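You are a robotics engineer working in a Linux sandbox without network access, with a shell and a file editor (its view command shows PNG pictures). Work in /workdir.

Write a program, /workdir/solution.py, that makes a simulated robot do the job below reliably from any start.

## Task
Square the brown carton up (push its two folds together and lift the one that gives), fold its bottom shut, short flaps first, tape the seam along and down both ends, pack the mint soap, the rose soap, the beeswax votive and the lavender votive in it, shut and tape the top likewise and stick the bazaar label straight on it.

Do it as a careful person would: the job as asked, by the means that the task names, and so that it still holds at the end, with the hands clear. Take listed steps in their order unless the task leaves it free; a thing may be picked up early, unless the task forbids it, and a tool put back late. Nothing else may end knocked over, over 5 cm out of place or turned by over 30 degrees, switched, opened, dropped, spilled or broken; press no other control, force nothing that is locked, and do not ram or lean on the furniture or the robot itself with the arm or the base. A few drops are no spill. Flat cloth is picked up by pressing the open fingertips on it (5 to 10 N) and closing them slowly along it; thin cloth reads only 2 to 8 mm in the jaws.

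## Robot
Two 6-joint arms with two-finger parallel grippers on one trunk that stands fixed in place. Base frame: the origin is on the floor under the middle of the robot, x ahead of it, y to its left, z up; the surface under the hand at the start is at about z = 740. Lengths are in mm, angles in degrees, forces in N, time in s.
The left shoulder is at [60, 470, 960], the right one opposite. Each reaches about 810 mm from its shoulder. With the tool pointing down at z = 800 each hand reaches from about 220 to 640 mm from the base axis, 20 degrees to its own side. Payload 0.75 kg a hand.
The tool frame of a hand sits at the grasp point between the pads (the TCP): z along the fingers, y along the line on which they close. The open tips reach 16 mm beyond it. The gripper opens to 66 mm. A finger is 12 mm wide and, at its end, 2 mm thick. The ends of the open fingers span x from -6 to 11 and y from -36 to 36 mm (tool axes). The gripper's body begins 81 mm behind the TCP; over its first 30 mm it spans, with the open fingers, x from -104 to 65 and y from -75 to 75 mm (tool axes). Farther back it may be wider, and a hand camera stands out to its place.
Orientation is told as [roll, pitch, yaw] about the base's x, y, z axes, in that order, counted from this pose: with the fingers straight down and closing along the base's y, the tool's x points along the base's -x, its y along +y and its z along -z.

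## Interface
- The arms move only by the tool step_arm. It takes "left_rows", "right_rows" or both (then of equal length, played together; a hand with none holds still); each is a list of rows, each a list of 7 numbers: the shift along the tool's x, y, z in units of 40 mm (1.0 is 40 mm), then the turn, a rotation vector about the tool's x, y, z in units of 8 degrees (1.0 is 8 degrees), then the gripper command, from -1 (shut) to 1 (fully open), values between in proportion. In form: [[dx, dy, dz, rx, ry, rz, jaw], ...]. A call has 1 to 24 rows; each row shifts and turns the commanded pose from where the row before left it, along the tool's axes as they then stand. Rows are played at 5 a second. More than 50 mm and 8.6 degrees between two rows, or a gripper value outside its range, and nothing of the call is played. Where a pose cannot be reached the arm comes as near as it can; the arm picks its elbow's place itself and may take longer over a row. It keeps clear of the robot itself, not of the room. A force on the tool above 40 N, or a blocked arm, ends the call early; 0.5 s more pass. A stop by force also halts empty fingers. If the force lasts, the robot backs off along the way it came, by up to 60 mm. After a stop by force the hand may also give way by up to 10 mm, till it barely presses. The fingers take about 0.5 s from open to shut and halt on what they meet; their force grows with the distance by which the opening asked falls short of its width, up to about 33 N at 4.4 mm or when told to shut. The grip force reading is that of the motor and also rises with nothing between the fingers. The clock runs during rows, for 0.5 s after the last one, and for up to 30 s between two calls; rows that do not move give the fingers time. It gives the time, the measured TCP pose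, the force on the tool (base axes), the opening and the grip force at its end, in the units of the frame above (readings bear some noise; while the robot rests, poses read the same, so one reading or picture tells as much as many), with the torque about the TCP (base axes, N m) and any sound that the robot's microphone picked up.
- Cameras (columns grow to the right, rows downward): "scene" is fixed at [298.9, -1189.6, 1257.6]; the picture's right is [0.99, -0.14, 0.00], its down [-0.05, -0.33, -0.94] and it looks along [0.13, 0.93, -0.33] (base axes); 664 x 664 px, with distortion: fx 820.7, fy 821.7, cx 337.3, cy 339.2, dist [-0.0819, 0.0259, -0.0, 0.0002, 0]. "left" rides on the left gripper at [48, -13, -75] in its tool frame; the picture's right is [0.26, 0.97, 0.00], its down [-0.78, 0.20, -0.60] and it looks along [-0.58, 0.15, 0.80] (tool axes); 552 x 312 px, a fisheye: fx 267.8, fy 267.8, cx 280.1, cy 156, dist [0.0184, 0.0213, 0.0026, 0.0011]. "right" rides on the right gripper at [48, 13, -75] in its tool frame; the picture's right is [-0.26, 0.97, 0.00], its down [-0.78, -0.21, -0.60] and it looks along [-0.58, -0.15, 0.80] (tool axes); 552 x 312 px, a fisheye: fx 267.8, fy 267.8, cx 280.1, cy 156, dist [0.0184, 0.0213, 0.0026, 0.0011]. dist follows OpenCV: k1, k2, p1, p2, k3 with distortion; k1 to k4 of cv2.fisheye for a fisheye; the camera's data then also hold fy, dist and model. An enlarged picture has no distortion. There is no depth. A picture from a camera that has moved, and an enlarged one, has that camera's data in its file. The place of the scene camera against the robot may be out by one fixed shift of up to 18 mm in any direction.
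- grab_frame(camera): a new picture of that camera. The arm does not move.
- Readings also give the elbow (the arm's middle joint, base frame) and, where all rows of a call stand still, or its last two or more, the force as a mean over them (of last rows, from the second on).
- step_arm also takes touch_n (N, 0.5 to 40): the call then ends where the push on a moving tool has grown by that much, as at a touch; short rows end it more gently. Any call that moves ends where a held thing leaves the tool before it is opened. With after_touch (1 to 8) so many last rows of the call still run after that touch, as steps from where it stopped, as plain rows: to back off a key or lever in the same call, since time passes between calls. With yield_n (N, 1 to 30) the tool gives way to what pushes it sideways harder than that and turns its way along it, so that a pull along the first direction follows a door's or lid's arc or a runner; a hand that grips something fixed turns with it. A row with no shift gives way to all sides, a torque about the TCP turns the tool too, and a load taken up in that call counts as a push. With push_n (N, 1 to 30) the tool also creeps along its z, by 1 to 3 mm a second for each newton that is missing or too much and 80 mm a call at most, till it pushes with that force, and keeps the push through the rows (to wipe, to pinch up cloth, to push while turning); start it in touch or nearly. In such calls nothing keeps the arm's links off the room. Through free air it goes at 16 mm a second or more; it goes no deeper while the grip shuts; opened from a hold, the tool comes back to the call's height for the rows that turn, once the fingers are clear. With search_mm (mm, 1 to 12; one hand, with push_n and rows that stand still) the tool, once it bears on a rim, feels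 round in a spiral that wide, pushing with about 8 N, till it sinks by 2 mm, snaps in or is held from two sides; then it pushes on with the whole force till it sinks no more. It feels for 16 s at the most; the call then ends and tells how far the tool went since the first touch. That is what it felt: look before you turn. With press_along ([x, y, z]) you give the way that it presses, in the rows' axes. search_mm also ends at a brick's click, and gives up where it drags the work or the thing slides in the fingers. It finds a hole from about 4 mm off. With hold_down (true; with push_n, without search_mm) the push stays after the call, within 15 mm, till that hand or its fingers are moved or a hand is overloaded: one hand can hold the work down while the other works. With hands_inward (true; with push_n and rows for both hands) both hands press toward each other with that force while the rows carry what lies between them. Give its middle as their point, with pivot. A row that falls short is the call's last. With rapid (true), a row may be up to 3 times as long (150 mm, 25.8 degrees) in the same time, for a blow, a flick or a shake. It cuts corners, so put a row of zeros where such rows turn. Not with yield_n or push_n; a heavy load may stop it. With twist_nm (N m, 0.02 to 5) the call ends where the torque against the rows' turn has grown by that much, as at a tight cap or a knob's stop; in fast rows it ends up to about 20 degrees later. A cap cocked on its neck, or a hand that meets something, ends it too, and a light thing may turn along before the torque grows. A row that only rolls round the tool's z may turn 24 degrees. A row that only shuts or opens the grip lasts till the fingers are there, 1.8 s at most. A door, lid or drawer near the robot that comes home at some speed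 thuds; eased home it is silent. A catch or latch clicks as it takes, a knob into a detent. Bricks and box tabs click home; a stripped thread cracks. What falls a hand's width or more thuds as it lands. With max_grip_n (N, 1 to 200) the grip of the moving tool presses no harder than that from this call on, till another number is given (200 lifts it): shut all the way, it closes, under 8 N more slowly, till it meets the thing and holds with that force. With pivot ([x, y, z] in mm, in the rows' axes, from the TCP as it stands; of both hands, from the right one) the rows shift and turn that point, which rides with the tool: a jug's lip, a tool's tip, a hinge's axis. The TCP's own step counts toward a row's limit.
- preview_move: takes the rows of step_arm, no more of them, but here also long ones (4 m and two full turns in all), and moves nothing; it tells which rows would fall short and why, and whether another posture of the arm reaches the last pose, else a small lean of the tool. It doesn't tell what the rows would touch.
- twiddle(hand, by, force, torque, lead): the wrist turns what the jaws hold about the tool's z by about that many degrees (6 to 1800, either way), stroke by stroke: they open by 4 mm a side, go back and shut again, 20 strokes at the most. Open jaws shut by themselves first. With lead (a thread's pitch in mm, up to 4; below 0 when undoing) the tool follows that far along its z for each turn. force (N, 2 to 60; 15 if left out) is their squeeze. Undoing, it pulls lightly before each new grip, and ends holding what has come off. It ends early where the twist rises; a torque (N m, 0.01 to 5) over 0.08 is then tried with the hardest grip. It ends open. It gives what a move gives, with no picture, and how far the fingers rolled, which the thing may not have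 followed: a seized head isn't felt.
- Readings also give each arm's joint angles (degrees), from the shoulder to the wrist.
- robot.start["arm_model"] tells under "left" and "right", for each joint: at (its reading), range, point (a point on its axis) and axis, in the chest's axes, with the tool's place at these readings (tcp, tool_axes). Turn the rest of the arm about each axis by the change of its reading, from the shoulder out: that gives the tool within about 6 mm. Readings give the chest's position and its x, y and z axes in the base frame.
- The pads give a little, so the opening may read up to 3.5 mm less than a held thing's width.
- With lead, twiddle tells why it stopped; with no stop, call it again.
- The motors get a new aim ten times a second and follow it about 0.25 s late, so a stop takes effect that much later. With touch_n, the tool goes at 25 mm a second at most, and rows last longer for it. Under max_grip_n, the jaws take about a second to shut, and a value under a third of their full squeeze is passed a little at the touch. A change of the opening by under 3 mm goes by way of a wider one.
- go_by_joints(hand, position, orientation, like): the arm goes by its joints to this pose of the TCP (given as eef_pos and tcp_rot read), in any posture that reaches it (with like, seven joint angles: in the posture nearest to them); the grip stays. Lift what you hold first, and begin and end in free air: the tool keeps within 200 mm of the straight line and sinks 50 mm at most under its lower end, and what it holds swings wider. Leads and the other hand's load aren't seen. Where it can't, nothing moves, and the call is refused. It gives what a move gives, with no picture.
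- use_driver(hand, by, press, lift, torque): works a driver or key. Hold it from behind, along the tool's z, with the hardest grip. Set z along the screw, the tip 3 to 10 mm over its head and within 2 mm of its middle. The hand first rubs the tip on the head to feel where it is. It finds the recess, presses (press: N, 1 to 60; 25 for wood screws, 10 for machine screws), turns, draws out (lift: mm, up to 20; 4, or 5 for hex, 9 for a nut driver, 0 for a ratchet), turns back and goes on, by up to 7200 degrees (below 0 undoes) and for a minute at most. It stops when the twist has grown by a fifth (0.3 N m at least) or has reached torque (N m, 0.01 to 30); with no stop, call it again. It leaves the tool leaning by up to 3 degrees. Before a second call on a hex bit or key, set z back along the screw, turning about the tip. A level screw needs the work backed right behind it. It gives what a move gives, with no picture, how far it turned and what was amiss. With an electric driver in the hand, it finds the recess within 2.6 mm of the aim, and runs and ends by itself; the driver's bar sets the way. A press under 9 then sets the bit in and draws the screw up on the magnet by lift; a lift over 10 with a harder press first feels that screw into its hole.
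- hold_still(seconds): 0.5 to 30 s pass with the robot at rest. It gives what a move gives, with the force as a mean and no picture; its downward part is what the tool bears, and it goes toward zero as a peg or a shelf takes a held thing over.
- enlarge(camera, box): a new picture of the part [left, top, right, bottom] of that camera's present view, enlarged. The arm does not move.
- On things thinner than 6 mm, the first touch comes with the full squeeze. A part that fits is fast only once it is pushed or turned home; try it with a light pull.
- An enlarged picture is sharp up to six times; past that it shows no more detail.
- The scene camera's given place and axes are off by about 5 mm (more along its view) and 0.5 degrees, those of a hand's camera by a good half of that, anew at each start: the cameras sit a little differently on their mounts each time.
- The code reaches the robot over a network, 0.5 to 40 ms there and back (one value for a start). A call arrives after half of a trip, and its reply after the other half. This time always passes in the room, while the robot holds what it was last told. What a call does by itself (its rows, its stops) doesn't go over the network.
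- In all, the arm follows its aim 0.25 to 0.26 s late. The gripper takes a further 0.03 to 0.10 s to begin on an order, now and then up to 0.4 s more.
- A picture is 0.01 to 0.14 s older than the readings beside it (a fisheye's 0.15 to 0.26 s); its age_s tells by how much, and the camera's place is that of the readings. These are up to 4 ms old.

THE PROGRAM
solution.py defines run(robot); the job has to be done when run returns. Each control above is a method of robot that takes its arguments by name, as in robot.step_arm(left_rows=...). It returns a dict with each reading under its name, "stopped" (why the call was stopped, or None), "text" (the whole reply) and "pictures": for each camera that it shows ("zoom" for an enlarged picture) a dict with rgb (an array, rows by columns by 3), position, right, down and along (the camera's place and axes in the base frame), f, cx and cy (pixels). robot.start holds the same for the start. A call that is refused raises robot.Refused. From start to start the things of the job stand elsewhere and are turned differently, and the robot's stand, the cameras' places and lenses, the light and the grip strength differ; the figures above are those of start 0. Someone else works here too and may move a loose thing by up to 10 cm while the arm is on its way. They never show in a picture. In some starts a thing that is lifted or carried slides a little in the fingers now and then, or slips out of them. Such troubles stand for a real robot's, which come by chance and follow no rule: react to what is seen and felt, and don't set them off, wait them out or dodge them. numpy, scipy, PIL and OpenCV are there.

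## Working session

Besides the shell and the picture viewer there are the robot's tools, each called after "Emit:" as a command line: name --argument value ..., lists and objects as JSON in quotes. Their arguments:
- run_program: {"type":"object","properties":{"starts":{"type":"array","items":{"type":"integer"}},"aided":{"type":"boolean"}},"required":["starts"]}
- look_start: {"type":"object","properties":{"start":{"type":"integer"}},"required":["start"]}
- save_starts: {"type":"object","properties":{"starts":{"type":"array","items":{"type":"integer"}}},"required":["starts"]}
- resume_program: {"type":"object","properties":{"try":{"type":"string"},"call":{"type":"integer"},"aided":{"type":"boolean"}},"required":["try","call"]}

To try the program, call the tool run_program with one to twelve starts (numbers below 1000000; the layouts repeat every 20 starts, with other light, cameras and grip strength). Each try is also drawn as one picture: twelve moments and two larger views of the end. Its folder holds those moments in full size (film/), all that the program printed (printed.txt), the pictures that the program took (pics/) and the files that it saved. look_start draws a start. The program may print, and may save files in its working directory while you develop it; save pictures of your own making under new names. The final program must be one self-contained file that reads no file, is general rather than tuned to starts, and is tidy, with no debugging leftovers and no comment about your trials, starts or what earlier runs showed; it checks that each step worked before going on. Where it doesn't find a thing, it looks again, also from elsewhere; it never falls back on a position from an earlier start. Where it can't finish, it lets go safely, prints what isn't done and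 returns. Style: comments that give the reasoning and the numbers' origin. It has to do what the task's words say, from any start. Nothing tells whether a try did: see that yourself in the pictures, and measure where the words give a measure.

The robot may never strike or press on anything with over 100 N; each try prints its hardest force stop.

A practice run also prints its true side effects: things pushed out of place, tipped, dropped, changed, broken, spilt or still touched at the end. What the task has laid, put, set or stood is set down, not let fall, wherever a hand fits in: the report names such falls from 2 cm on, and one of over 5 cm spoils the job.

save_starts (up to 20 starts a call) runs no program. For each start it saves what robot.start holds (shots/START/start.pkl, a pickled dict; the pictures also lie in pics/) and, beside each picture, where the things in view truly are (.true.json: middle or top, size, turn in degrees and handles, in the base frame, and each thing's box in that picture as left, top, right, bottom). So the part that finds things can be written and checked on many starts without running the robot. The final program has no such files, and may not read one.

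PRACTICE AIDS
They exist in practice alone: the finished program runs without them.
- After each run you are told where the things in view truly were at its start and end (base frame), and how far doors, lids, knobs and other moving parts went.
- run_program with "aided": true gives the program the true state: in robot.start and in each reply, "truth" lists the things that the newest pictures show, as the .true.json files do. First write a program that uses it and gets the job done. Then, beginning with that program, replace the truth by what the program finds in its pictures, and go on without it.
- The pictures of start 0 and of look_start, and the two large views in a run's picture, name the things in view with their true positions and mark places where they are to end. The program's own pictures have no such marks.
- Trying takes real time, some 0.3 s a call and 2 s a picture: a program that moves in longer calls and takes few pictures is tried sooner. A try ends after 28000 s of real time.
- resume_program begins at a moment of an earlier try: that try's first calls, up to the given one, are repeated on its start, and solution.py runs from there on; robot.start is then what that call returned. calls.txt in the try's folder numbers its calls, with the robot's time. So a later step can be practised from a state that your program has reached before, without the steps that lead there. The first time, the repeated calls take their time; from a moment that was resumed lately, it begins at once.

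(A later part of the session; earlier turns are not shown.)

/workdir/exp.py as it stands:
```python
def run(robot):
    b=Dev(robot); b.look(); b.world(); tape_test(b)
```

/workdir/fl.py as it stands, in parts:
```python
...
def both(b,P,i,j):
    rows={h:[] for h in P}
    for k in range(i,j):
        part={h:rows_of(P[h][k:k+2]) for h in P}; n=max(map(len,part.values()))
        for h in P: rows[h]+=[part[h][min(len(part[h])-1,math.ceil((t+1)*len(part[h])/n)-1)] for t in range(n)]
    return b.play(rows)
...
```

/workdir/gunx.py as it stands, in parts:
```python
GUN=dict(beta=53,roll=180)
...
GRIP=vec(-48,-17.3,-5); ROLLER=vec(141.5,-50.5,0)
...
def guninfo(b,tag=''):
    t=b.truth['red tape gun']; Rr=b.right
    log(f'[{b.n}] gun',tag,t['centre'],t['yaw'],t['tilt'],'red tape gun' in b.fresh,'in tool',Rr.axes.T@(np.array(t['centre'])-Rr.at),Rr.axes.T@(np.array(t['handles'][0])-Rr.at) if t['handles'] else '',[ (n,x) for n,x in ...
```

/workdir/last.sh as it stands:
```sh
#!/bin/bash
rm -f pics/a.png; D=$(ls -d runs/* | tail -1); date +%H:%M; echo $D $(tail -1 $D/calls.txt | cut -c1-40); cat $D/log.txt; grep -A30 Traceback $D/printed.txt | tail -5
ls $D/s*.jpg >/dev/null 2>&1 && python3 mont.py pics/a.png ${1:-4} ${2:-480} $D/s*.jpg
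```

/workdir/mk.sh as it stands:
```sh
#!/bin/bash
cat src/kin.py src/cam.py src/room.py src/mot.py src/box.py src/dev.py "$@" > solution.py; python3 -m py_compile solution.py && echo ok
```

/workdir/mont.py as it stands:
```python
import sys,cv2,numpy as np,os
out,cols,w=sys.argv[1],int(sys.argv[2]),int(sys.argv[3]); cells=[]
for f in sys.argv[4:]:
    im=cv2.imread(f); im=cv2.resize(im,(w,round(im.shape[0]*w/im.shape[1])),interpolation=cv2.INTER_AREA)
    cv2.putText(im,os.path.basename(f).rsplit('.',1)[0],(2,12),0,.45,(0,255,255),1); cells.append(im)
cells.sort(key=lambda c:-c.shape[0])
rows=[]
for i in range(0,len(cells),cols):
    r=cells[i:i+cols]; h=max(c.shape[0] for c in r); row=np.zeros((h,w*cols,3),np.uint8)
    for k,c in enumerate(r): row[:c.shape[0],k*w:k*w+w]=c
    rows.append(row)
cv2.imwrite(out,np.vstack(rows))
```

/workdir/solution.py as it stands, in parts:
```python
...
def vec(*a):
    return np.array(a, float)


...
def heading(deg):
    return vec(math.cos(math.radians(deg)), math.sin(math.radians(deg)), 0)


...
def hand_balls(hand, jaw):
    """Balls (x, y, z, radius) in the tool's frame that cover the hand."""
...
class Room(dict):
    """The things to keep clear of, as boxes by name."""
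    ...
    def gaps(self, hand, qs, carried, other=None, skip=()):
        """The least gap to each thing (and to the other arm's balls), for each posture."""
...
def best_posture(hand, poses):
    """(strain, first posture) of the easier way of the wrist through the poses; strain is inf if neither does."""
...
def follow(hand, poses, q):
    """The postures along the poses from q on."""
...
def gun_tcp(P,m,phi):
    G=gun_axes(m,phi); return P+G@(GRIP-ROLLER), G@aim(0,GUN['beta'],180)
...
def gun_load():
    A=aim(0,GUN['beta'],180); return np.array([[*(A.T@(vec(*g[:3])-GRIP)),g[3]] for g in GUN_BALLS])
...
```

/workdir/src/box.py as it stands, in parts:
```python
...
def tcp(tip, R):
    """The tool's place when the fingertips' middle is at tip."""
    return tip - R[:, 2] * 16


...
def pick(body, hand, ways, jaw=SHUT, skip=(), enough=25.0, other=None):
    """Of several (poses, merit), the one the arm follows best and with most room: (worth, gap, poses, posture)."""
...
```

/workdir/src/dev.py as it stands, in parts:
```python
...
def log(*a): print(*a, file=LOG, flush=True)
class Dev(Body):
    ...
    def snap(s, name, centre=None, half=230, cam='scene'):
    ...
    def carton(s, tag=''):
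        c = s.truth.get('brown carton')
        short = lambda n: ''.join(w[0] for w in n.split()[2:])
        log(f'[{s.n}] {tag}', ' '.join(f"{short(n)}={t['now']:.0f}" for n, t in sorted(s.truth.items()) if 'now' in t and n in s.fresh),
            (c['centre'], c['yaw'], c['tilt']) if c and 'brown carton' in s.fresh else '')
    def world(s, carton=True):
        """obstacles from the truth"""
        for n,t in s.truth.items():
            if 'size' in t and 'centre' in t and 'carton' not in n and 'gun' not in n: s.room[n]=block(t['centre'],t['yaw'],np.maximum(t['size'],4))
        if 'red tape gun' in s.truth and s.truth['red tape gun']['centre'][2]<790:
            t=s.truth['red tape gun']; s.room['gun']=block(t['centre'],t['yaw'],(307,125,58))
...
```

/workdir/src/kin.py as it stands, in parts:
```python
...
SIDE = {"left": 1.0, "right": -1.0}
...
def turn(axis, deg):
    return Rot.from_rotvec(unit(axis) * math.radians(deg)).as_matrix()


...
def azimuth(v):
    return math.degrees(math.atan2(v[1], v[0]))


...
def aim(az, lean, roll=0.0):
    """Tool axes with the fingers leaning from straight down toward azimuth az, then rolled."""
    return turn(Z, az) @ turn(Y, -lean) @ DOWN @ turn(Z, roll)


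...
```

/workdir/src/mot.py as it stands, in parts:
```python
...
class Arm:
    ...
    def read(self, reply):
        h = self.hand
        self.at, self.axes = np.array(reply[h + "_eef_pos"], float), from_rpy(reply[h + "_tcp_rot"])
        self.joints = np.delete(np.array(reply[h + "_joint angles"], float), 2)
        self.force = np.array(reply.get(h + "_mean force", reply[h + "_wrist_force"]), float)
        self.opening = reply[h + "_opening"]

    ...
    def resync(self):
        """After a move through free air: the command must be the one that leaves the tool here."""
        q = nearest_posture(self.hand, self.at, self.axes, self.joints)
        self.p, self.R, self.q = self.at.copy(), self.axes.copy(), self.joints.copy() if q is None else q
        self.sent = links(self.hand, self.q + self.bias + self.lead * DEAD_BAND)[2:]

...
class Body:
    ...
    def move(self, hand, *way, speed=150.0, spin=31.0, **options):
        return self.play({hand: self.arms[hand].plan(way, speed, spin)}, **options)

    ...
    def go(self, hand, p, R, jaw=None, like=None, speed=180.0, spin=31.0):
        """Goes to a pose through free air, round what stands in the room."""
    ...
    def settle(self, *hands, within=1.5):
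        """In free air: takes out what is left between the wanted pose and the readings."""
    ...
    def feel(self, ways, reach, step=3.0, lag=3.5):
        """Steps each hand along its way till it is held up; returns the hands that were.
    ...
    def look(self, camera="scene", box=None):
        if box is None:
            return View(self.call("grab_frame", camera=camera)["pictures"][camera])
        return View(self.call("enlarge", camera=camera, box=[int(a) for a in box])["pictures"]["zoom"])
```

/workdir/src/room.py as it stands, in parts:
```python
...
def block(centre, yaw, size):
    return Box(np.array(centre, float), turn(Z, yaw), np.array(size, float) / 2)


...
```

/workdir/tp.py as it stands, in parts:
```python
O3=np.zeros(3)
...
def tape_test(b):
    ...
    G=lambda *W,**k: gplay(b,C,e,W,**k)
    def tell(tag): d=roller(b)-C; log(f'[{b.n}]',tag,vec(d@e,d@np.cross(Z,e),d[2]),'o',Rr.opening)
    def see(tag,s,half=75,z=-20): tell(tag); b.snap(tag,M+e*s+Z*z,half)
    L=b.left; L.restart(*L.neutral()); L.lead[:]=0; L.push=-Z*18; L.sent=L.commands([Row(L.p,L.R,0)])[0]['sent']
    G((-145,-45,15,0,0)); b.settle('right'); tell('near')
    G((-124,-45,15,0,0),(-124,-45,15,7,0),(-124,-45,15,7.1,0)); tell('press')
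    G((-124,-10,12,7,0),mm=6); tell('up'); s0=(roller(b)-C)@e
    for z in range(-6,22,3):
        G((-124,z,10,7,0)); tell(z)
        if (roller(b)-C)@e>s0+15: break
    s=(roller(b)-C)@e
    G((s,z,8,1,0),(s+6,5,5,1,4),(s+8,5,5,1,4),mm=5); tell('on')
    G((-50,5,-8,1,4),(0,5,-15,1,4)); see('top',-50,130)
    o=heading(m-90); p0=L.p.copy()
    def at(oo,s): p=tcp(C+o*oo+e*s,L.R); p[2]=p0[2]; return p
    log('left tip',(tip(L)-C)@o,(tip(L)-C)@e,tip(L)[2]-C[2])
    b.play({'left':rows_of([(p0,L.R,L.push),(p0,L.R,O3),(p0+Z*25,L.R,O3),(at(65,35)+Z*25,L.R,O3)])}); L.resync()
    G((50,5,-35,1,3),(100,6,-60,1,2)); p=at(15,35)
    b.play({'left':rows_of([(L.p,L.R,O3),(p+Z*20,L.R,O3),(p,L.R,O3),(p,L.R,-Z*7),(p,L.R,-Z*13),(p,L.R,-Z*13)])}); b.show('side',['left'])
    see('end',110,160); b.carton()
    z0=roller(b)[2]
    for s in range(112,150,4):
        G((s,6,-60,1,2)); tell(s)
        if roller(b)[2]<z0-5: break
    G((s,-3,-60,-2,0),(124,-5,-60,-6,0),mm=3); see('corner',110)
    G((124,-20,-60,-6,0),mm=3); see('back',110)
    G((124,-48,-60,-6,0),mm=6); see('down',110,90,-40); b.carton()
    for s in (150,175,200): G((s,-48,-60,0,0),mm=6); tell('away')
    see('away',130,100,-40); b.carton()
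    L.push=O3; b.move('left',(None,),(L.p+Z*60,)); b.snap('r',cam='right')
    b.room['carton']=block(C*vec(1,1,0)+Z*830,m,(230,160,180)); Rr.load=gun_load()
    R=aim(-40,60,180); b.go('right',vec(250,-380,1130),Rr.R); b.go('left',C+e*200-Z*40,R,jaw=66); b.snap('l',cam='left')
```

Emit:
resume_program --try "050_start13" --call 164 --aided true

```text
start 13: the program crashed; ended at 247 s after 39 calls; force stops 0; side effects: bazaar carton front bottom is still touched; bazaar gun is still touched; picture: runs/056_start13/film.png
truly, at the start (base frame, mm): brown carton middle [460.0, -50.0, 742.0], turned -90.0 degrees; mint soap middle [413.0, 246.0, 753.0], turned -174.0 degrees; brown carton inside top [415.0, -50.0, 818.0], turned -90.0 degrees; rose soap middle [516.0, 263.0, 753.0], turned -86.0 degrees; beeswax votive middle [401.0, 97.0, 758.0], turned 82.0 degrees; lavender votive middle [643.0, 102.0, 758.0], turned 173.0 degrees; bazaar label middle [625.0, 220.0, 815.0], turned -90.0 degrees; brown carton front bottom flap middle [371.0, -50.0, 742.0], turned to 0.0 degrees (shut 90.0, open 0.0); brown carton left bottom flap middle [375.0, -15.0, 748.0], turned to 0.0 degrees (shut 90.0, open 0.0); brown carton back bottom flap middle [371.0, -200.0, 751.0], turned to 0.0 degrees (shut 90.0, open 0.0); brown carton left wall middle [460.0, -15.0, 748.0], turned to 2.0 degrees (shut 90.0, open 0.0); brown carton back wall middle [460.0, -200.0, 751.0], turned to 178.0 degrees (shut 90.0, open 0.0); brown carton right bottom flap middle [375.0, -235.0, 744.0], turned to -0.0 degrees (shut 90.0, open 0.0); label feeder middle [651.0, 220.0, 777.0], turned -90.0 degrees; brown carton right wall middle [460.0, -235.0, 744.0], turned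 to 2.0 degrees (shut 90.0, open 0.0); brown carton left top flap middle [545.0, -15.0, 748.0], turned to 0.0 degrees (shut 90.0, open 0.0)
truly, at the end (base frame, mm): brown carton middle [509.0, -122.0, 866.0], turned 131.0 degrees; mint soap middle [413.0, 246.0, 753.0], turned -174.0 degrees; brown carton inside top [451.0, -172.0, 911.0], turned 131.0 degrees; rose soap middle [516.0, 263.0, 753.0], turned -86.0 degrees; beeswax votive middle [402.0, 118.0, 758.0], turned 81.0 degrees; lavender votive middle [643.0, 102.0, 758.0], turned 173.0 degrees; bazaar label middle [625.0, 220.0, 815.0], turned -90.0 degrees; brown carton front bottom flap middle [480.0, -147.0, 917.0], turned to 90.3 degrees (shut 90.0, open 0.0); brown carton right bottom flap middle [399.0, -115.0, 912.0], turned to 92.0 degrees (shut 90.0, open 0.0); red tape gun middle [286.0, 31.0, 974.0], turned -52.0 degrees; brown carton back bottom flap middle [418.0, -192.0, 917.0], turned to 90.2 degrees (shut 90.0, open 0.0); brown carton right wall middle [376.0, -85.0, 866.0], turned to 87.5 degrees (shut 90.0, open 0.0); brown carton left bottom flap middle [498.0, -224.0, 913.0], turned to 90.2 degrees (shut 90.0, open 0.0); brown carton back wall middle [389.0, -217.0, 866.0], turned to 92.5 degrees (shut 90.0, open 0.0); brown carton right top flap middle [376.0, -85.0, 781.0], turned to -0.0 degrees (shut 90.0, open 0.0); brown carton left wall middle [522.0, -254.0, 866.0], turned to 87.5 degrees (shut 90.0, open 0.0)
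truly, parts that move: brown carton front bottom flap turns from 90 (shut) to 0 (open) degrees: 0 at the start, 0 to 90.3 on the way, 90.3 at the end; brown carton left bottom flap turns from 90 (shut) to 0 (open) degrees: 0 at the start, 0 to 90.8 on the way, 90.2 at the end; brown carton back bottom flap turns from 90 (shut) to 0 (open) degrees: 0 at the start, 0 to 90.4 on the way, 90.2 at the end; brown carton left wall turns from 90 (shut) to 0 (open) degrees: 2 at the start, 2 to 87.5 on the way, 87.5 at the end; brown carton back wall turns from 90 (shut) to 0 (open) degrees: 178 at the start, 92.5 to 178 on the way, 92.5 at the end; brown carton right bottom flap turns from 90 (shut) to 0 (open) degrees: -0 at the start, -0 to 92 on the way, 92 at the end; brown carton right wall turns from 90 (shut) to 0 (open) degrees: 2 at the start, 2 to 87.5 on the way, 87.5 at the end; brown carton left top flap turns from 90 (shut) to 0 (open) degrees: 0 at the start, 0 to 0 on the way, 0 at the end
Traceback (most recent call last):
  File "solution.py", line 967, in run
    b=Dev(robot); b.look(); b.world(); tape_test(b)
                                       ~~~~~~~~~^^^
  File "solution.py", line 961, in tape_test
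    for s in (150,175,200): G((s,-48,-60,0,0),mm=6); tell('away')
                            ~^^^^^^^^^^^^^^^^^^^^^^
  File "solution.py", line 934, in <lambda>
    G=lambda *W,**k: gplay(b,C,e,W,**k)
                     ~~~~~^^^^^^^^^^^^^
  File "solution.py", line 928, in gplay
    return b.play({'right':rows_of(P,0,mm)},**k)
           ~~~~~~^^^^^^^^^^^^^^^^^^^^^^^^^^^^^^^
  File "solution.py", line 624, in play
    r = super().play(rows, **k)
  File "solution.py", line 426, in play
    steps = {h: self.arms[h].commands(r + r[-1:] * (n - len(r))) for h, r in rows.items()}
                ~~~~~~~~~~~~~~~~~~~~~^^^^^^^^^^^^^^^^^^^^^^^^^^^
  File "solution.py", line 370, in commands
    raise Trouble(f"the {self.hand} arm cannot reach {np.round(p)} that way")
<run_path>.Trouble: the right arm cannot reach [231. 101. 994.] that way
```

```bash
cd /workdir && ./last.sh 4 400
```

```text
20:48
runs/056_start13 203 246.6 s step_arm
[ 457.  -163.   918.5] 131.34777721969368
[6] near [-145.2    0.8  -46.3] o 21.7
  [7] heard: rip
[7] press [-120.1   -0.8  -46. ] o 22.3
  [8] heard: rip
[8] up [-117.    -0.1   -9.7] o 22.8
[9] -6 [-116.4   -1.2   -5.3] o 22.8
[10] -3 [-116.2   -0.1   -1.6] o 22.8
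[11] 0 [-116.3   -0.1    0.3] o 22.8
  [12] heard: rip
[12] 3 [-113.9   -1.7    8.1] o 22.8
[13] 6 [-110.2   -3.1   12.4] o 22.8
[14] 9 [-106.8   -3.4   16.8] o 22.8
[15] 12 [-89.3  -5.5  20.7] o 21.7
  [16] heard: rip
[16] on [-78.5  -1.8  17.1] o 21.6
  [17] heard: rip, rip
[17] top [-0.5  0.  20.5] o 21.6
left tip -31.6640206913147 55.2357201627542 -2.7952591922670535
  [21] heard: rip, rip, rip
[23] side l p=[ 450.1 -107.9  920.9] e=[ 5.2  4.  -0.5] F=[-0.7  3.2 15.6] o=0.0 q=[46 51 61 83 40 81]
[23] end [101.9   2.9   9.1] o 22.3
[24]  bbf=90 bw=92 fbf=90 lbf=90 lw=88 rbf=92 rtf=-0 rw=88 ([509.0, -121.0, 866.0], 131.0, 90)
  [25] heard: rip
[25] 112 [111.7   1.9   9.4] o 22.3
[26] 116 [114.8   1.9   9.6] o 22.3
[27] 120 [118.7   2.    9.3] o 22.3
[28] 124 [124.2   2.6   9.3] o 22.3
[29] 128 [130.6   2.8   8.6] o 22.3
[30] 132 [133.3   2.4   8.3] o 22.3
[31] 136 [144.    3.4  -1. ] o 21.7
  [32] heard: rip
[32] corner [127.1   2.4 -16.7] o 22.4
  [34] heard: rip
[34] back [125.7   2.8 -26.5] o 22.6
[36] down [124.7   1.2 -54. ] o 22.8
[37]  bbf=90 bw=92 fbf=90 lbf=90 lw=88 rbf=92 rtf=-0 rw=88 ([509.0, -121.0, 866.0], 131.0, 90)
[38] away [154.3   1.3 -51.4] o 22.7
[39] away [178.4   0.4 -50.2] o 22.7
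    steps = {h: self.arms[h].commands(r + r[-1:] * (n - len(r))) for h, r in rows.items()}
                ~~~~~~~~~~~~~~~~~~~~~^^^^^^^^^^^^^^^^^^^^^^^^^^^
  File "solution.py", line 370, in commands
    raise Trouble(f"the {self.hand} arm cannot reach {np.round(p)} that way")
<run_path>.Trouble: the right arm cannot reach [231. 101. 994.] that way
```

View /workdir/pics/a.png

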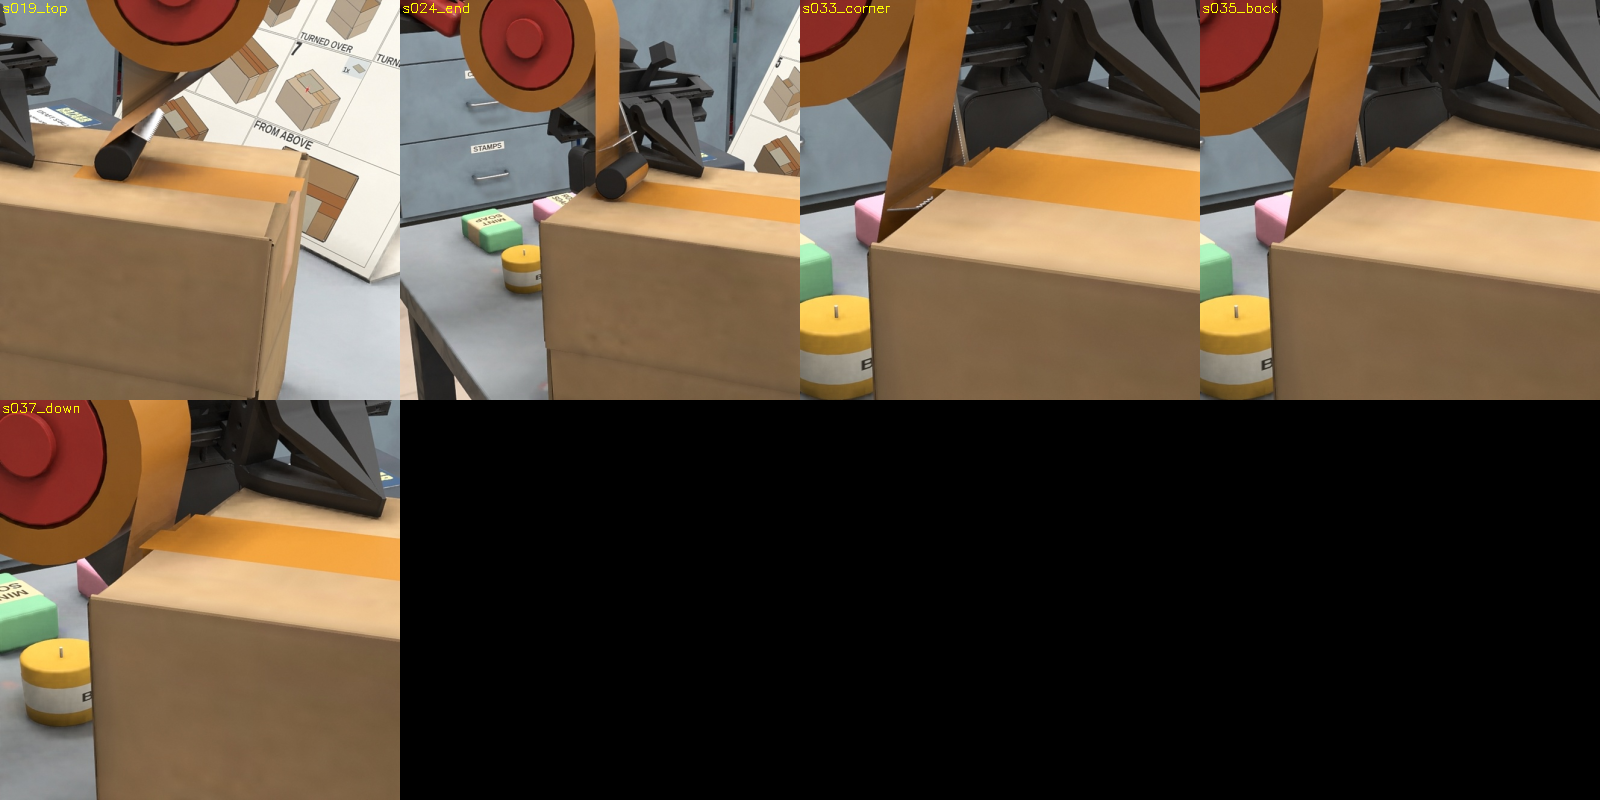

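```bash
cd /workdir && cat > /tmp/r4.py <<'E'
import runpy
G=runpy.run_path('/workdir/solution.py'); globals().update(G)
path=[(-150,30,15),(-145,-45,15),(-120,-45,15),(-120,10,10),(-50,5,-8),(0,5,-15),(50,5,-35),(100,6,-60),(145,0,-60),(115,-5,-60),(115,-50,-60),(150,-50,-60),(160,30,-50)]
for top in (918,848):
  print('top',top)
  for C in [(380,-160),(380,-220),(420,-160),(420,-220),(420,-280),(460,-160),(460,-220),(460,-280),(500,-220)]:
    row=[]
    for m in (105,115,125,135,145,155,165,180):
        e=heading(m); W=[gun_tcp(vec(*C,top)+e*s+Z*z,e,f) for s,z,f in path]
        st,q=best_posture('right',W)
        if q is None: row.append('    -     '); continue
        qs=follow('right',W,q); g=Room().gaps('right',qs,np.vstack([hand_balls('right',22),gun_load()]))
        row.append('%4.1f/%3.0f  '%(st,min(g['stand'].min(),999)))
    print(C,''.join(row))
E
cd /tmp/dry && python3 /tmp/r4.py
```

```text
top 918
(380, -160)     -         -         -      0.0/ 77   0.0/ 61      -         -         -     
(380, -220)     -         -      0.0/ 96   0.0/ 77   0.0/ 61      -         -         -     
(420, -160)     -         -         -      0.0/113      -         -         -         -     
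(420, -220)     -         -      0.0/125   0.0/113      -         -         -         -     
(420, -280)     -      0.0/128   0.0/125   0.0/113      -         -         -         -     
(460, -160)     -         -         -      1.4/125      -         -         -         -     
(460, -220)     -         -      0.0/126   1.3/125      -         -         -         -     
(460, -280)     -      0.0/140   0.0/126      -         -         -         -         -     
(500, -220)     -         -      0.8/135      -         -         -         -         -     
top 848
(380, -160)     -         -         -      0.0/ 33   0.0/ 19   0.0/ 13      -         -     
(380, -220)     -      1.1/ 55   0.0/ 53   0.0/ 33   0.0/ 19   0.0/ 13      -         -     
(420, -160)     -         -         -      0.0/ 55   0.0/ 44      -         -         -     
(420, -220)     -         -      0.0/ 55   0.0/ 55   0.0/ 44      -         -         -     
(420, -280)  1.1/ 96   0.0/ 60   0.0/ 55   0.0/ 55   0.0/ 44      -         -         -     
(460, -160)     -         -         -      0.0/ 55      -         -         -         -     
(460, -220)     -         -      0.0/ 57   0.0/ 55      -         -         -         -     
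(460, -280)     -      0.0/ 82   0.0/ 57   0.0/ 55      -         -         -         -     
(500, -220)     -         -      0.0/ 73   1.7/ 56      -         -         -         -     
```

```bash
cd /workdir && python3 - <<'E'
s=open('tp.py').read()
i=s.index("    G((s,-3,-60,-2,0)")
s=s[:i]+'''    G((s,-3,-60,-2,0),(124,-5,-60,-6,0),mm=3); G((124,-20,-60,-6,0),mm=3); G((124,-48,-60,-6,0),mm=6); tell('down')
    G((150,-48,-60,0,0),mm=6); tell('away'); G((160,30,-52,0,0),mm=10); tell('up'); G((140,60,-40,0,0)); tell('up')
    L.push=O3; b.move('left',(None,),(L.p+Z*60,),(L.p+Z*100+Y*120,)); b.carton()
    b.room['carton']=block(C*vec(1,1,0)+Z*830,m,(230,160,180)); Rr.load=gun_load(); Rr.resync()
    put_gun(b,vec(504,-451,769),10)
    b.go('left',C+e*220-Z*20,aim(-50,65,180),jaw=66); b.snap('l',cam='left'); b.snap('s',C,300)
def put_gun(b,G,yaw):
    Rr=b.right; A=turn(Z,yaw); p=G+A@GRIP; R=aim(yaw,GUN['beta'],180)
    W=[(p+Z*50,R),(p,R),(p-R[:,2]*60+Z*10,R),(p-R[:,2]*70+Z*70,R)]; strain,q=best_posture('right',W); log('put',strain,q)
    b.go('right',*W[0],like=q); b.settle('right'); b.snap('g',G,220); guninfo(b)
    b.move('right',(p+Z*15,),speed=60); b.feel({'right':-Z},40,step=3,lag=3); b.snap('g',G,220); guninfo(b)
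    b.move('right',(None,None,50),(None,),(None,)); Rr.load=np.zeros((0,4)); Rr.bias-=vec(0,-.35,-.2,0,0,0)
    b.move('right',(Rr.p+Z*6,),*W[2:],speed=80); b.snap('g',G,220); guninfo(b)
'''
s=s.replace("see('top',-50,130)","tell('top')").replace("see('end',110,160); b.carton()","tell('end')").replace("G((s,6,-60,1,2)); tell(s)","G((s,6,-60,1,2))").replace("7,0)); tell(z)","7,0))")
open('tp.py','w').write(s)
E
./mk.sh gunx.py sq.py fl.py tp.py exp.py
```

```text
ok
```

Emit:
resume_program --try "050_start13" --call 164 --aided true

```text
start 13: the program ran to its end; ended at 272 s after 48 calls; force stops 0; side effects: none; picture: runs/057_start13/film.png
truly, at the start (base frame, mm): brown carton middle [460.0, -50.0, 742.0], turned -90.0 degrees; mint soap middle [413.0, 246.0, 753.0], turned -174.0 degrees; brown carton inside top [415.0, -50.0, 818.0], turned -90.0 degrees; rose soap middle [516.0, 263.0, 753.0], turned -86.0 degrees; beeswax votive middle [401.0, 97.0, 758.0], turned 82.0 degrees; lavender votive middle [643.0, 102.0, 758.0], turned 173.0 degrees; bazaar label middle [625.0, 220.0, 815.0], turned -90.0 degrees; brown carton front bottom flap middle [371.0, -50.0, 742.0], turned to 0.0 degrees (shut 90.0, open 0.0); brown carton left bottom flap middle [375.0, -15.0, 748.0], turned to 0.0 degrees (shut 90.0, open 0.0); brown carton back bottom flap middle [371.0, -200.0, 751.0], turned to 0.0 degrees (shut 90.0, open 0.0); brown carton left wall middle [460.0, -15.0, 748.0], turned to 2.0 degrees (shut 90.0, open 0.0); brown carton back wall middle [460.0, -200.0, 751.0], turned to 178.0 degrees (shut 90.0, open 0.0); brown carton right bottom flap middle [375.0, -235.0, 744.0], turned to -0.0 degrees (shut 90.0, open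 0.0); label feeder middle [651.0, 220.0, 777.0], turned -90.0 degrees; brown carton right wall middle [460.0, -235.0, 744.0], turned to 2.0 degrees (shut 90.0, open 0.0); brown carton left top flap middle [545.0, -15.0, 748.0], turned to 0.0 degrees (shut 90.0, open 0.0)
truly, at the end (base frame, mm): brown carton middle [509.0, -120.0, 866.0], turned 131.0 degrees; mint soap middle [413.0, 246.0, 753.0], turned -174.0 degrees; brown carton inside top [452.0, -170.0, 911.0], turned 131.0 degrees; rose soap middle [516.0, 263.0, 753.0], turned -86.0 degrees; beeswax votive middle [402.0, 118.0, 758.0], turned 81.0 degrees; lavender votive middle [643.0, 102.0, 758.0], turned 173.0 degrees; bazaar label middle [625.0, 220.0, 815.0], turned -90.0 degrees; brown carton right wall middle [376.0, -84.0, 866.0], turned to 87.5 degrees (shut 90.0, open 0.0); brown carton right top flap middle [376.0, -83.0, 782.0], turned to -0.0 degrees (shut 90.0, open 0.0); brown carton right bottom flap middle [400.0, -113.0, 912.0], turned to 92.0 degrees (shut 90.0, open 0.0); red tape gun middle [514.0, -464.0, 769.0], turned 6.0 degrees; brown carton front bottom flap middle [481.0, -145.0, 917.0], turned to 90.3 degrees (shut 90.0, open 0.0); brown carton front top flap middle [509.0, -120.0, 778.0], turned to 0.4 degrees (shut 90.0, open 0.0); brown carton back bottom flap middle [418.0, -191.0, 917.0], turned to 90.2 degrees (shut 90.0, open 0.0); brown carton back wall middle [390.0, -216.0, 866.0], turned to 92.5 degrees (shut 90.0, open 0.0); brown carton left wall middle [523.0, -252.0, 866.0], turned to 87.5 degrees (shut 90.0, open 0.0)
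truly, parts that move: brown carton front bottom flap turns from 90 (shut) to 0 (open) degrees: 0 at the start, 0 to 90.3 on the way, 90.3 at the end; brown carton left bottom flap turns from 90 (shut) to 0 (open) degrees: 0 at the start, 0 to 90.7 on the way, 90 at the end; brown carton back bottom flap turns from 90 (shut) to 0 (open) degrees: 0 at the start, 0 to 90.4 on the way, 90.2 at the end; brown carton left wall turns from 90 (shut) to 0 (open) degrees: 2 at the start, 2 to 87.5 on the way, 87.5 at the end; brown carton back wall turns from 90 (shut) to 0 (open) degrees: 178 at the start, 92.5 to 178 on the way, 92.5 at the end; brown carton right bottom flap turns from 90 (shut) to 0 (open) degrees: -0 at the start, -0 to 92 on the way, 92 at the end; brown carton right wall turns from 90 (shut) to 0 (open) degrees: 2 at the start, 2 to 87.5 on the way, 87.5 at the end; brown carton left top flap turns from 90 (shut) to 0 (open) degrees: 0 at the start, 0 to 0 on the way, 0 at the end
```

```bash
cd /workdir && ./last.sh 3 500
```

```text
20:56
runs/057_start13 212 272.5 s enlarge
[ 457.  -163.   918.5] 131.34777721969368
[6] near [-142.6    1.9  -45.2] o 21.7
  [7] heard: rip
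[7] press [-119.     1.6  -45.1] o 21.8
  [8] heard: rip
[8] up [-115.9    2.7   -8.4] o 22.3
  [10] heard: rip
  [14] heard: rip
[14] on [-70.9   2.6  11.1] o 21.8
  [15] heard: rip, rip
[15] top [ 5.2  4.7 14.6] o 21.8
left tip -31.6640206913147 55.2357201627542 -2.7952591922670535
  [17] heard: rip, rip
[19] side l p=[ 449.8 -107.9  921. ] e=[ 4.9  4.  -0.4] F=[ 2.2  1.1 16. ] o=0.0 q=[46 51 61 83 40 80]
[19] end [100.8   5.    9.4] o 22.0
  [20] heard: rip
  [25] heard: rip
  [26] heard: rip
[27] down [122.8   4.4 -54. ] o 22.7
[28] away [152.8   4.2 -51.2] o 22.4
[29] up [162.4   4.6  20.5] o 22.5
  [30] heard: snap
[30] up [142.8   5.8  55.7] o 22.5
[31]  bbf=90 btf=2 bw=92 fbf=90 lbf=90 rbf=92 rtf=-0 rw=88 ([509.0, -120.0, 866.0], 131.0, 90)
put 0.0 [ -8.   19.9 143.4 156.   37.4   8.4]
[35] gun  [523.0, -461.0, 835.0] 8.0 3 True in tool [31.9 -9.1 42.1] [-22.    6.  -34.9] []
[41] feel right True [ 462.  -478.3  769.5] lag [1.1 1.4 2.  2.6 5.5] F [-11.8   0.2  25.9]
[42] gun  [513.0, -462.0, 772.0] 8.0 3 True in tool [32.6 -7.9 41.8] [-21.4   7.4 -34.7] []
[45] gun  [514.0, -464.0, 769.0] 6.0 0 True in tool [-25.4  -4.2 152.8] [-80.2   7.7  76.2] []
  [46] left hand out of reach, approached as far as the arm can: row 8 (row 8: the arm can't take that pose from this posture; short by 12.0 mm and 3.0 degrees)
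```

View /workdir/pics/a.png

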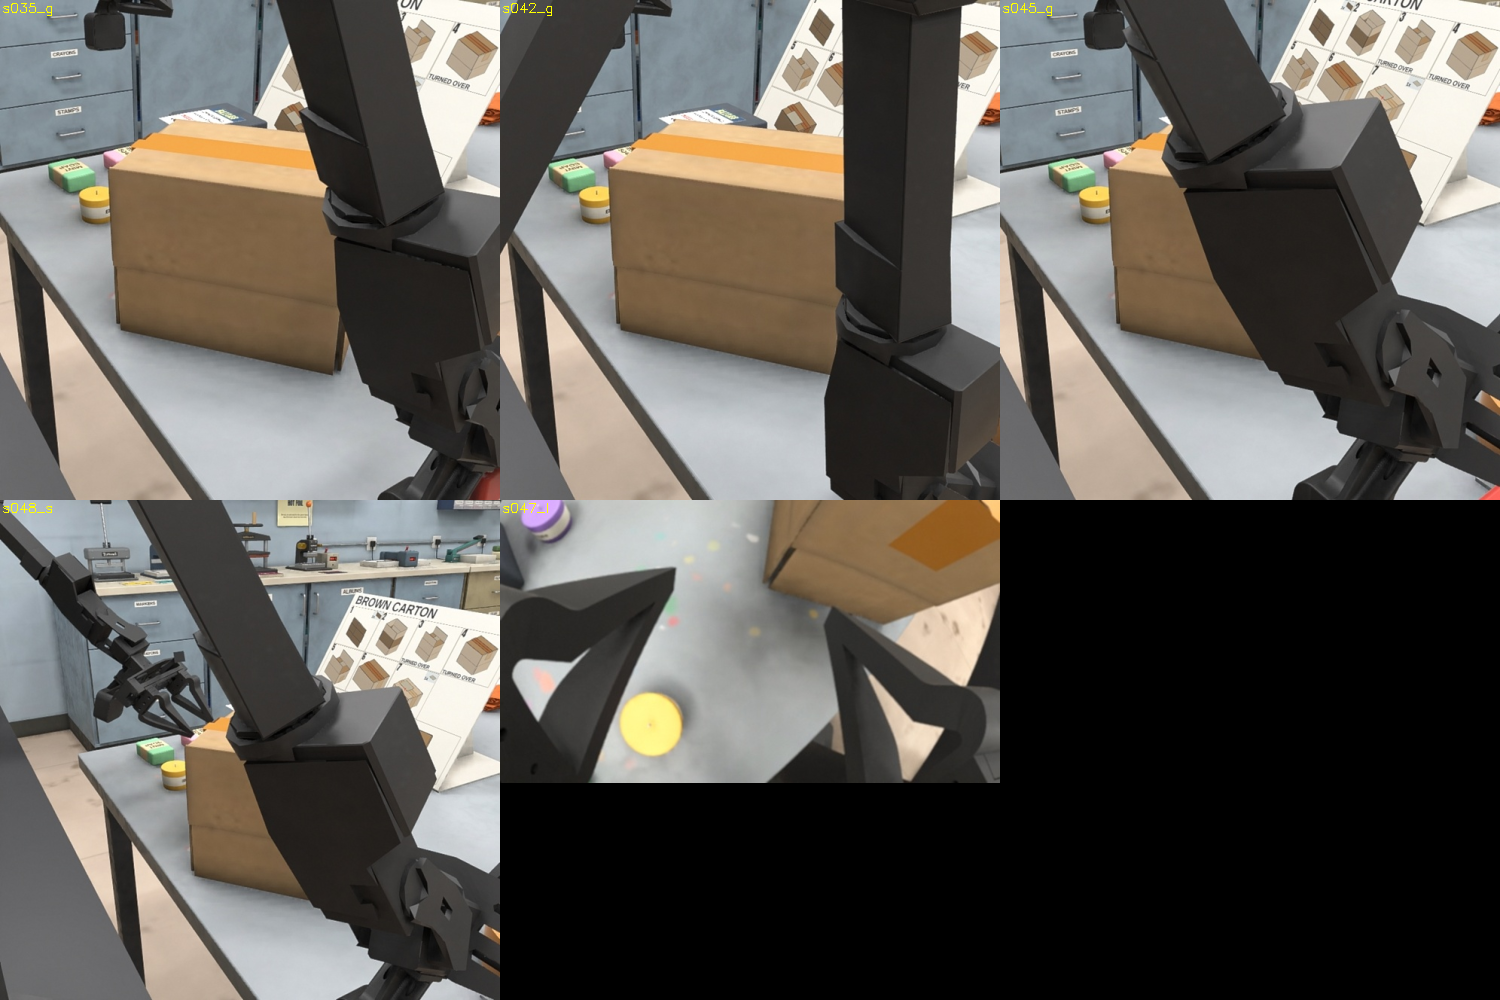

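```bash
cd /workdir && cat > fp.py <<'E'
def swung(d,z,roll):
    """tool axes: rolled about the clamp axis d, then swung to point along z"""
    R=aim(azimuth(d),90,roll); ax=np.cross(d,z); a=math.degrees(math.asin(min(1,np.linalg.norm(ax))))
    return turn(ax,a)@R if a>1e-3 else R
def flip(b,C,m,goal,gm,F=10,h=832,jaw=0):
    L,Rr=b.left,b.right; O=np.zeros(3); A=vec(415,-170,945); AZ=95
    b.room['carton']=block(vec(*C[:2],830),m,(226,156,180))
    def pose(hand,c,az,roll,lean,toward,gap=0,f=F):
        d=-heading(az)*SIDE[hand]; z=aim(toward,lean)[:,2]; R=swung(d,z,roll)
        return tcp(c-d*(113+gap),R),R,d*f
    def way(hand,r0,sense):
        s=SIDE[hand]; r1=r0+180*sense*s; t0=(m+180 if s>0 else 100); t1=(gm+180 if s>0 else 100); tm=AZ+180*(s>0)
        c0=vec(*C[:2],h); c1=vec(*goal,740+918-h+1)
        W=[pose(hand,c0+Z*60,m,r0,62,t0,35,0),pose(hand,c0,m,r0,62,t0,25,0),pose(hand,c0,m,r0,62,t0,0,0),pose(hand,c0,m,r0,62,t0),pose(hand,c0+Z*50,m,r0,62,t0),pose(hand,A,AZ,r0,90,tm)]
        W+=[pose(hand,A,AZ,r0+(r1-r0)*k/6,90,tm) for k in range(1,7)]
        return W+[pose(hand,c1+Z*50,gm,r1,62,t1),pose(hand,c1,gm,r1,62,t1),pose(hand,c1,gm,r1,62,t1,0,0),pose(hand,c1,gm,r1,62,t1,25,0),pose(hand,c1+Z*80,gm,r1,62,t1,35,0)]
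    best=None
    for sense in (1,-1):
        plan={}
        for hand in SIDE:
            ways={r0:way(hand,r0,sense) for r0 in range(-180,180,30)}
            w=pick(b,hand,[([x[:2] for x in W],0) for W in ways.values()],skip=('carton',),enough=40)
            if w[2] is None: break
            r0=next(k for k,W in ways.items() if W[0][0] is w[2][0][0]); plan[hand]=(w[0],ways[r0],w[3]); log(sense,hand,r0,np.array(w[:2]),w[3])
        else:
            if best is None or sum(p[0] for p in plan.values())>sum(p[0] for p in best.values()): best=plan
    P={h_:best[h_][1] for h_ in SIDE}
    for hand in SIDE: b.go(hand,*P[hand][0][:2],jaw=jaw,like=best[hand][2])
    b.settle(*SIDE)
    for i,j in ((0,3),(3,4),(4,5),(5,8),(8,11),(11,12),(12,13),(13,16)):
        both(b,P,i,j); b.snap('f',A-Z*50,250); b.carton(); log(L.at-L.p,Rr.at-Rr.p)
E
cat > exp.py <<'E'
def run(robot):
    b=Dev(robot); b.look(); b.world(); flip(b,vec(451,-168),131,(400,-220),133)
E
./mk.sh gunx.py sq.py fl.py tp.py fp.py exp.py && python3 dry.py 13 057 45; cat /tmp/dry/log.txt | head
```

```text
ok
dry ok 20 calls 36 s
1 left -90 [ 4.  18.3] [ 66.2  28.5 103.7  49.9 -19.9  50.1]
1 right -90 [11.4 11.4] [  0.3  44.9  72.3  60.8  85.3 143.7]
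-1 left 90 [ 6.8 21.1] [  66.2   28.5  103.7   49.9  -19.9 -129.9]
-1 right 120 [12.1 12.1] [ 0.3 44.9 72.3 60.8 85.3 -6.3]
[6]  bbf=90 btf=2 bw=92 fbf=90 lbf=90 ltf=0 lw=88 rbf=92 rtf=-0 rw=88 ([509.0, -120.0, 866.0], 131.0, 90)
[15.4 -0.3 11.9] [-18.5  32.    7. ]
[8]  bbf=90 btf=2 bw=92 fbf=90 lbf=90 ltf=0 lw=88 rbf=92 rtf=-0 rw=88 ([509.0, -120.0, 866.0], 131.0, 90)
[15.3  0.8 23. ] [-17.8  31.7   9.8]
[10]  bbf=90 btf=2 bw=92 fbf=90 lbf=90 ltf=0 lw=88 rbf=92 rtf=-0 rw=88 ([509.0, -120.0, 866.0], 131.0, 90)
[-17.3 -15.4   7.1] [-10.4  18.4   7.1]
```

```bash
cd /workdir && sed -i 's/r0,62,t0/r0,LE,t0/g; s/r1,62,t1/r1,LE,t1/g; s/s=SIDE\[hand\]; r1=/s=SIDE[hand]; LE=72 if s>0 else 60; r1=/' fp.py && ./mk.sh gunx.py sq.py fl.py tp.py fp.py exp.py
```

```text
ok
```

Emit:
resume_program --try "057_start13" --call 209 --aided true

```text
start 13: the program ran to its end; ended at 310 s after 21 calls; force stops 0; side effects: none; picture: runs/058_start13/film.png
truly, at the start (base frame, mm): brown carton middle [460.0, -50.0, 742.0], turned -90.0 degrees; mint soap middle [413.0, 246.0, 753.0], turned -174.0 degrees; brown carton inside top [415.0, -50.0, 818.0], turned -90.0 degrees; rose soap middle [516.0, 263.0, 753.0], turned -86.0 degrees; beeswax votive middle [401.0, 97.0, 758.0], turned 82.0 degrees; lavender votive middle [643.0, 102.0, 758.0], turned 173.0 degrees; bazaar label middle [625.0, 220.0, 815.0], turned -90.0 degrees; brown carton front bottom flap middle [371.0, -50.0, 742.0], turned to 0.0 degrees (shut 90.0, open 0.0); brown carton left bottom flap middle [375.0, -15.0, 748.0], turned to 0.0 degrees (shut 90.0, open 0.0); brown carton back bottom flap middle [371.0, -200.0, 751.0], turned to 0.0 degrees (shut 90.0, open 0.0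); brown carton left wall middle [460.0, -15.0, 748.0], turned to 2.0 degrees (shut 90.0, open 0.0); brown carton back wall middle [460.0, -200.0, 751.0], turned to 178.0 degrees (shut 90.0, open 0.0); brown carton right bottom flap middle [375.0, -235.0, 744.0], turned to -0.0 degrees (shut 90.0, open 0.0); label feeder middle [651.0, 220.0, 777.0], turned -90.0 degrees; brown carton right wall middle [460.0, -235.0, 744.0], turned to 2.0 degrees (shut 90.0, open 0.0); brown carton left top flap middle [545.0, -15.0, 748.0], turned to 0.0 degrees (shut 90.0, open 0.0)
truly, at the end (base frame, mm): brown carton middle [357.0, -254.0, 792.0], turned 125.0 degrees; mint soap middle [413.0, 246.0, 753.0], turned -174.0 degrees; rose soap middle [516.0, 263.0, 753.0], turned -86.0 degrees; beeswax votive middle [402.0, 118.0, 758.0], turned 81.0 degrees; lavender votive middle [643.0, 102.0, 758.0], turned 173.0 degrees; bazaar label middle [625.0, 220.0, 815.0], turned -90.0 degrees; brown carton left top flap middle [482.0, -299.0, 877.0], turned to 0.0 degrees (shut 90.0, open 0.0); brown carton right top flap middle [354.0, -116.0, 877.0], turned to -0.0 degrees (shut 90.0, open 0.0); brown carton right wall middle [354.0, -116.0, 792.0], turned to 87.4 degrees (shut 90.0, open 0.0); brown carton left wall middle [482.0, -299.0, 792.0], turned to 87.4 degrees (shut 90.0, open 0.0); brown carton front top flap middle [357.0, -254.0, 881.0], turned to 0.5 degrees (shut 90.0, open 0.0); brown carton back top flap middle [479.0, -161.0, 881.0], turned to 0.7 degrees (shut 90.0, open 0.0); brown carton right bottom flap middle [377.0, -146.0, 746.0], turned to 90.0 degrees (shut 90.0, open 0.0); red tape gun middle [515.0, -462.0, 769.0], turned 6.0 degrees; brown carton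 back wall middle [479.0, -161.0, 792.0], turned to 92.6 degrees (shut 90.0, open 0.0); brown carton front bottom flap middle [388.0, -232.0, 742.0], turned to 90.3 degrees (shut 90.0, open 0.0)
truly, parts that move: brown carton front bottom flap turns from 90 (shut) to 0 (open) degrees: 0 at the start, 0 to 90.3 on the way, 90.3 at the end; brown carton left bottom flap turns from 90 (shut) to 0 (open) degrees: 0 at the start, 0 to 90.7 on the way, 90 at the end; brown carton back bottom flap turns from 90 (shut) to 0 (open) degrees: 0 at the start, 0 to 90.4 on the way, 90.1 at the end; brown carton left wall turns from 90 (shut) to 0 (open) degrees: 2 at the start, 2 to 87.5 on the way, 87.4 at the end; brown carton back wall turns from 90 (shut) to 0 (open) degrees: 178 at the start, 92.5 to 178 on the way, 92.6 at the end; brown carton right bottom flap turns from 90 (shut) to 0 (open) degrees: -0 at the start, -0 to 92 on the way, 90 at the end; brown carton right wall turns from 90 (shut) to 0 (open) degrees: 2 at the start, 2 to 87.5 on the way, 87.4 at the end; brown carton left top flap turns from 90 (shut) to 0 (open) degrees: 0 at the start, 0 to 0 on the way, 0 at the end
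```

```bash
cd /workdir && ./last.sh 4 400
```

```text
21:00
runs/058_start13 230 310.1 s enlarge
1 left -120 [1.1 5.1] [ 66.8  31.3 107.7  31.2 -34.2  99.1]
1 right -90 [15.8 15.8] [  0.7  44.1  72.3  59.2  84.4 144.1]
-1 left 90 [15.6 19.6] [  66.8   31.3  107.7   31.2  -34.2 -110.9]
-1 right 120 [16.4 16.4] [ 0.7 44.1 72.3 59.2 84.4 -5.9]
[7]  bbf=90 btf=1 bw=92 fbf=90 lbf=90 ltf=0 lw=88 rbf=92 rtf=-0 rw=88 ([510.0, -119.0, 867.0], 130.0, 90)
[3.6 1.8 0.4] [-0.6 -0.2 -3.1]
[9]  bbf=90 bw=92 fbf=90 lbf=90 ltf=0 lw=88 rbf=92 rtf=-0 rw=88 ([513.0, -118.0, 914.0], 128.0, 90)
[ 9.7  6.5 -7.8] [-1.7  0.1 -1.8]
[11]  bbf=90 bw=92 fbf=90 lbf=90 ltf=0 lw=88 rbf=92 rtf=-0 rw=88 ([479.0, -158.0, 990.0], 99.0, 95)
[-4.4 -3.3 -0.7] [-3.9  8.3 -0.4]
[13]  bw=93 fbf=90 ftf=0 lbf=90 ltf=0 lw=88 rbf=91 rtf=-0 rw=87 ([454.0, -160.0, 891.0], 97.0, 6)
[-5.3 -3.9 -1. ] [-3.5  7.1  1.3]
[15]  bbf=90 bw=93 fbf=90 ftf=0 lbf=90 ltf=0 lw=87 rbf=90 rtf=-0 rw=87 ([349.0, -171.0, 926.0], 92.0, 94)
[-5.8 -4.7 -1. ] [-3.4  6.8  1.8]
[17]  bw=93 fbf=90 ftf=0 lbf=90 ltf=0 lw=87 rbf=90 rtf=-0 rw=87 ([355.0, -251.0, 856.0], 123.0, 97)
[ 7.6  4.8 -0.5] [-1.9  0.7  1.3]
[19]  btf=1 bw=93 fbf=90 ftf=0 lbf=90 ltf=0 lw=87 rbf=90 rtf=-0 rw=87 ([357.0, -252.0, 803.0], 124.0, 94)
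[ 5.9  2.8 -0.4] [-0.8  1.2  0.9]
[21]  btf=1 ftf=0 lbf=90 ltf=0 lw=87 rbf=90 rtf=-0 rw=87 ([357.0, -254.0, 792.0], 125.0, 90)
[ 1.7  1.1 -5.8] [-0.   0.4 -2. ]
```

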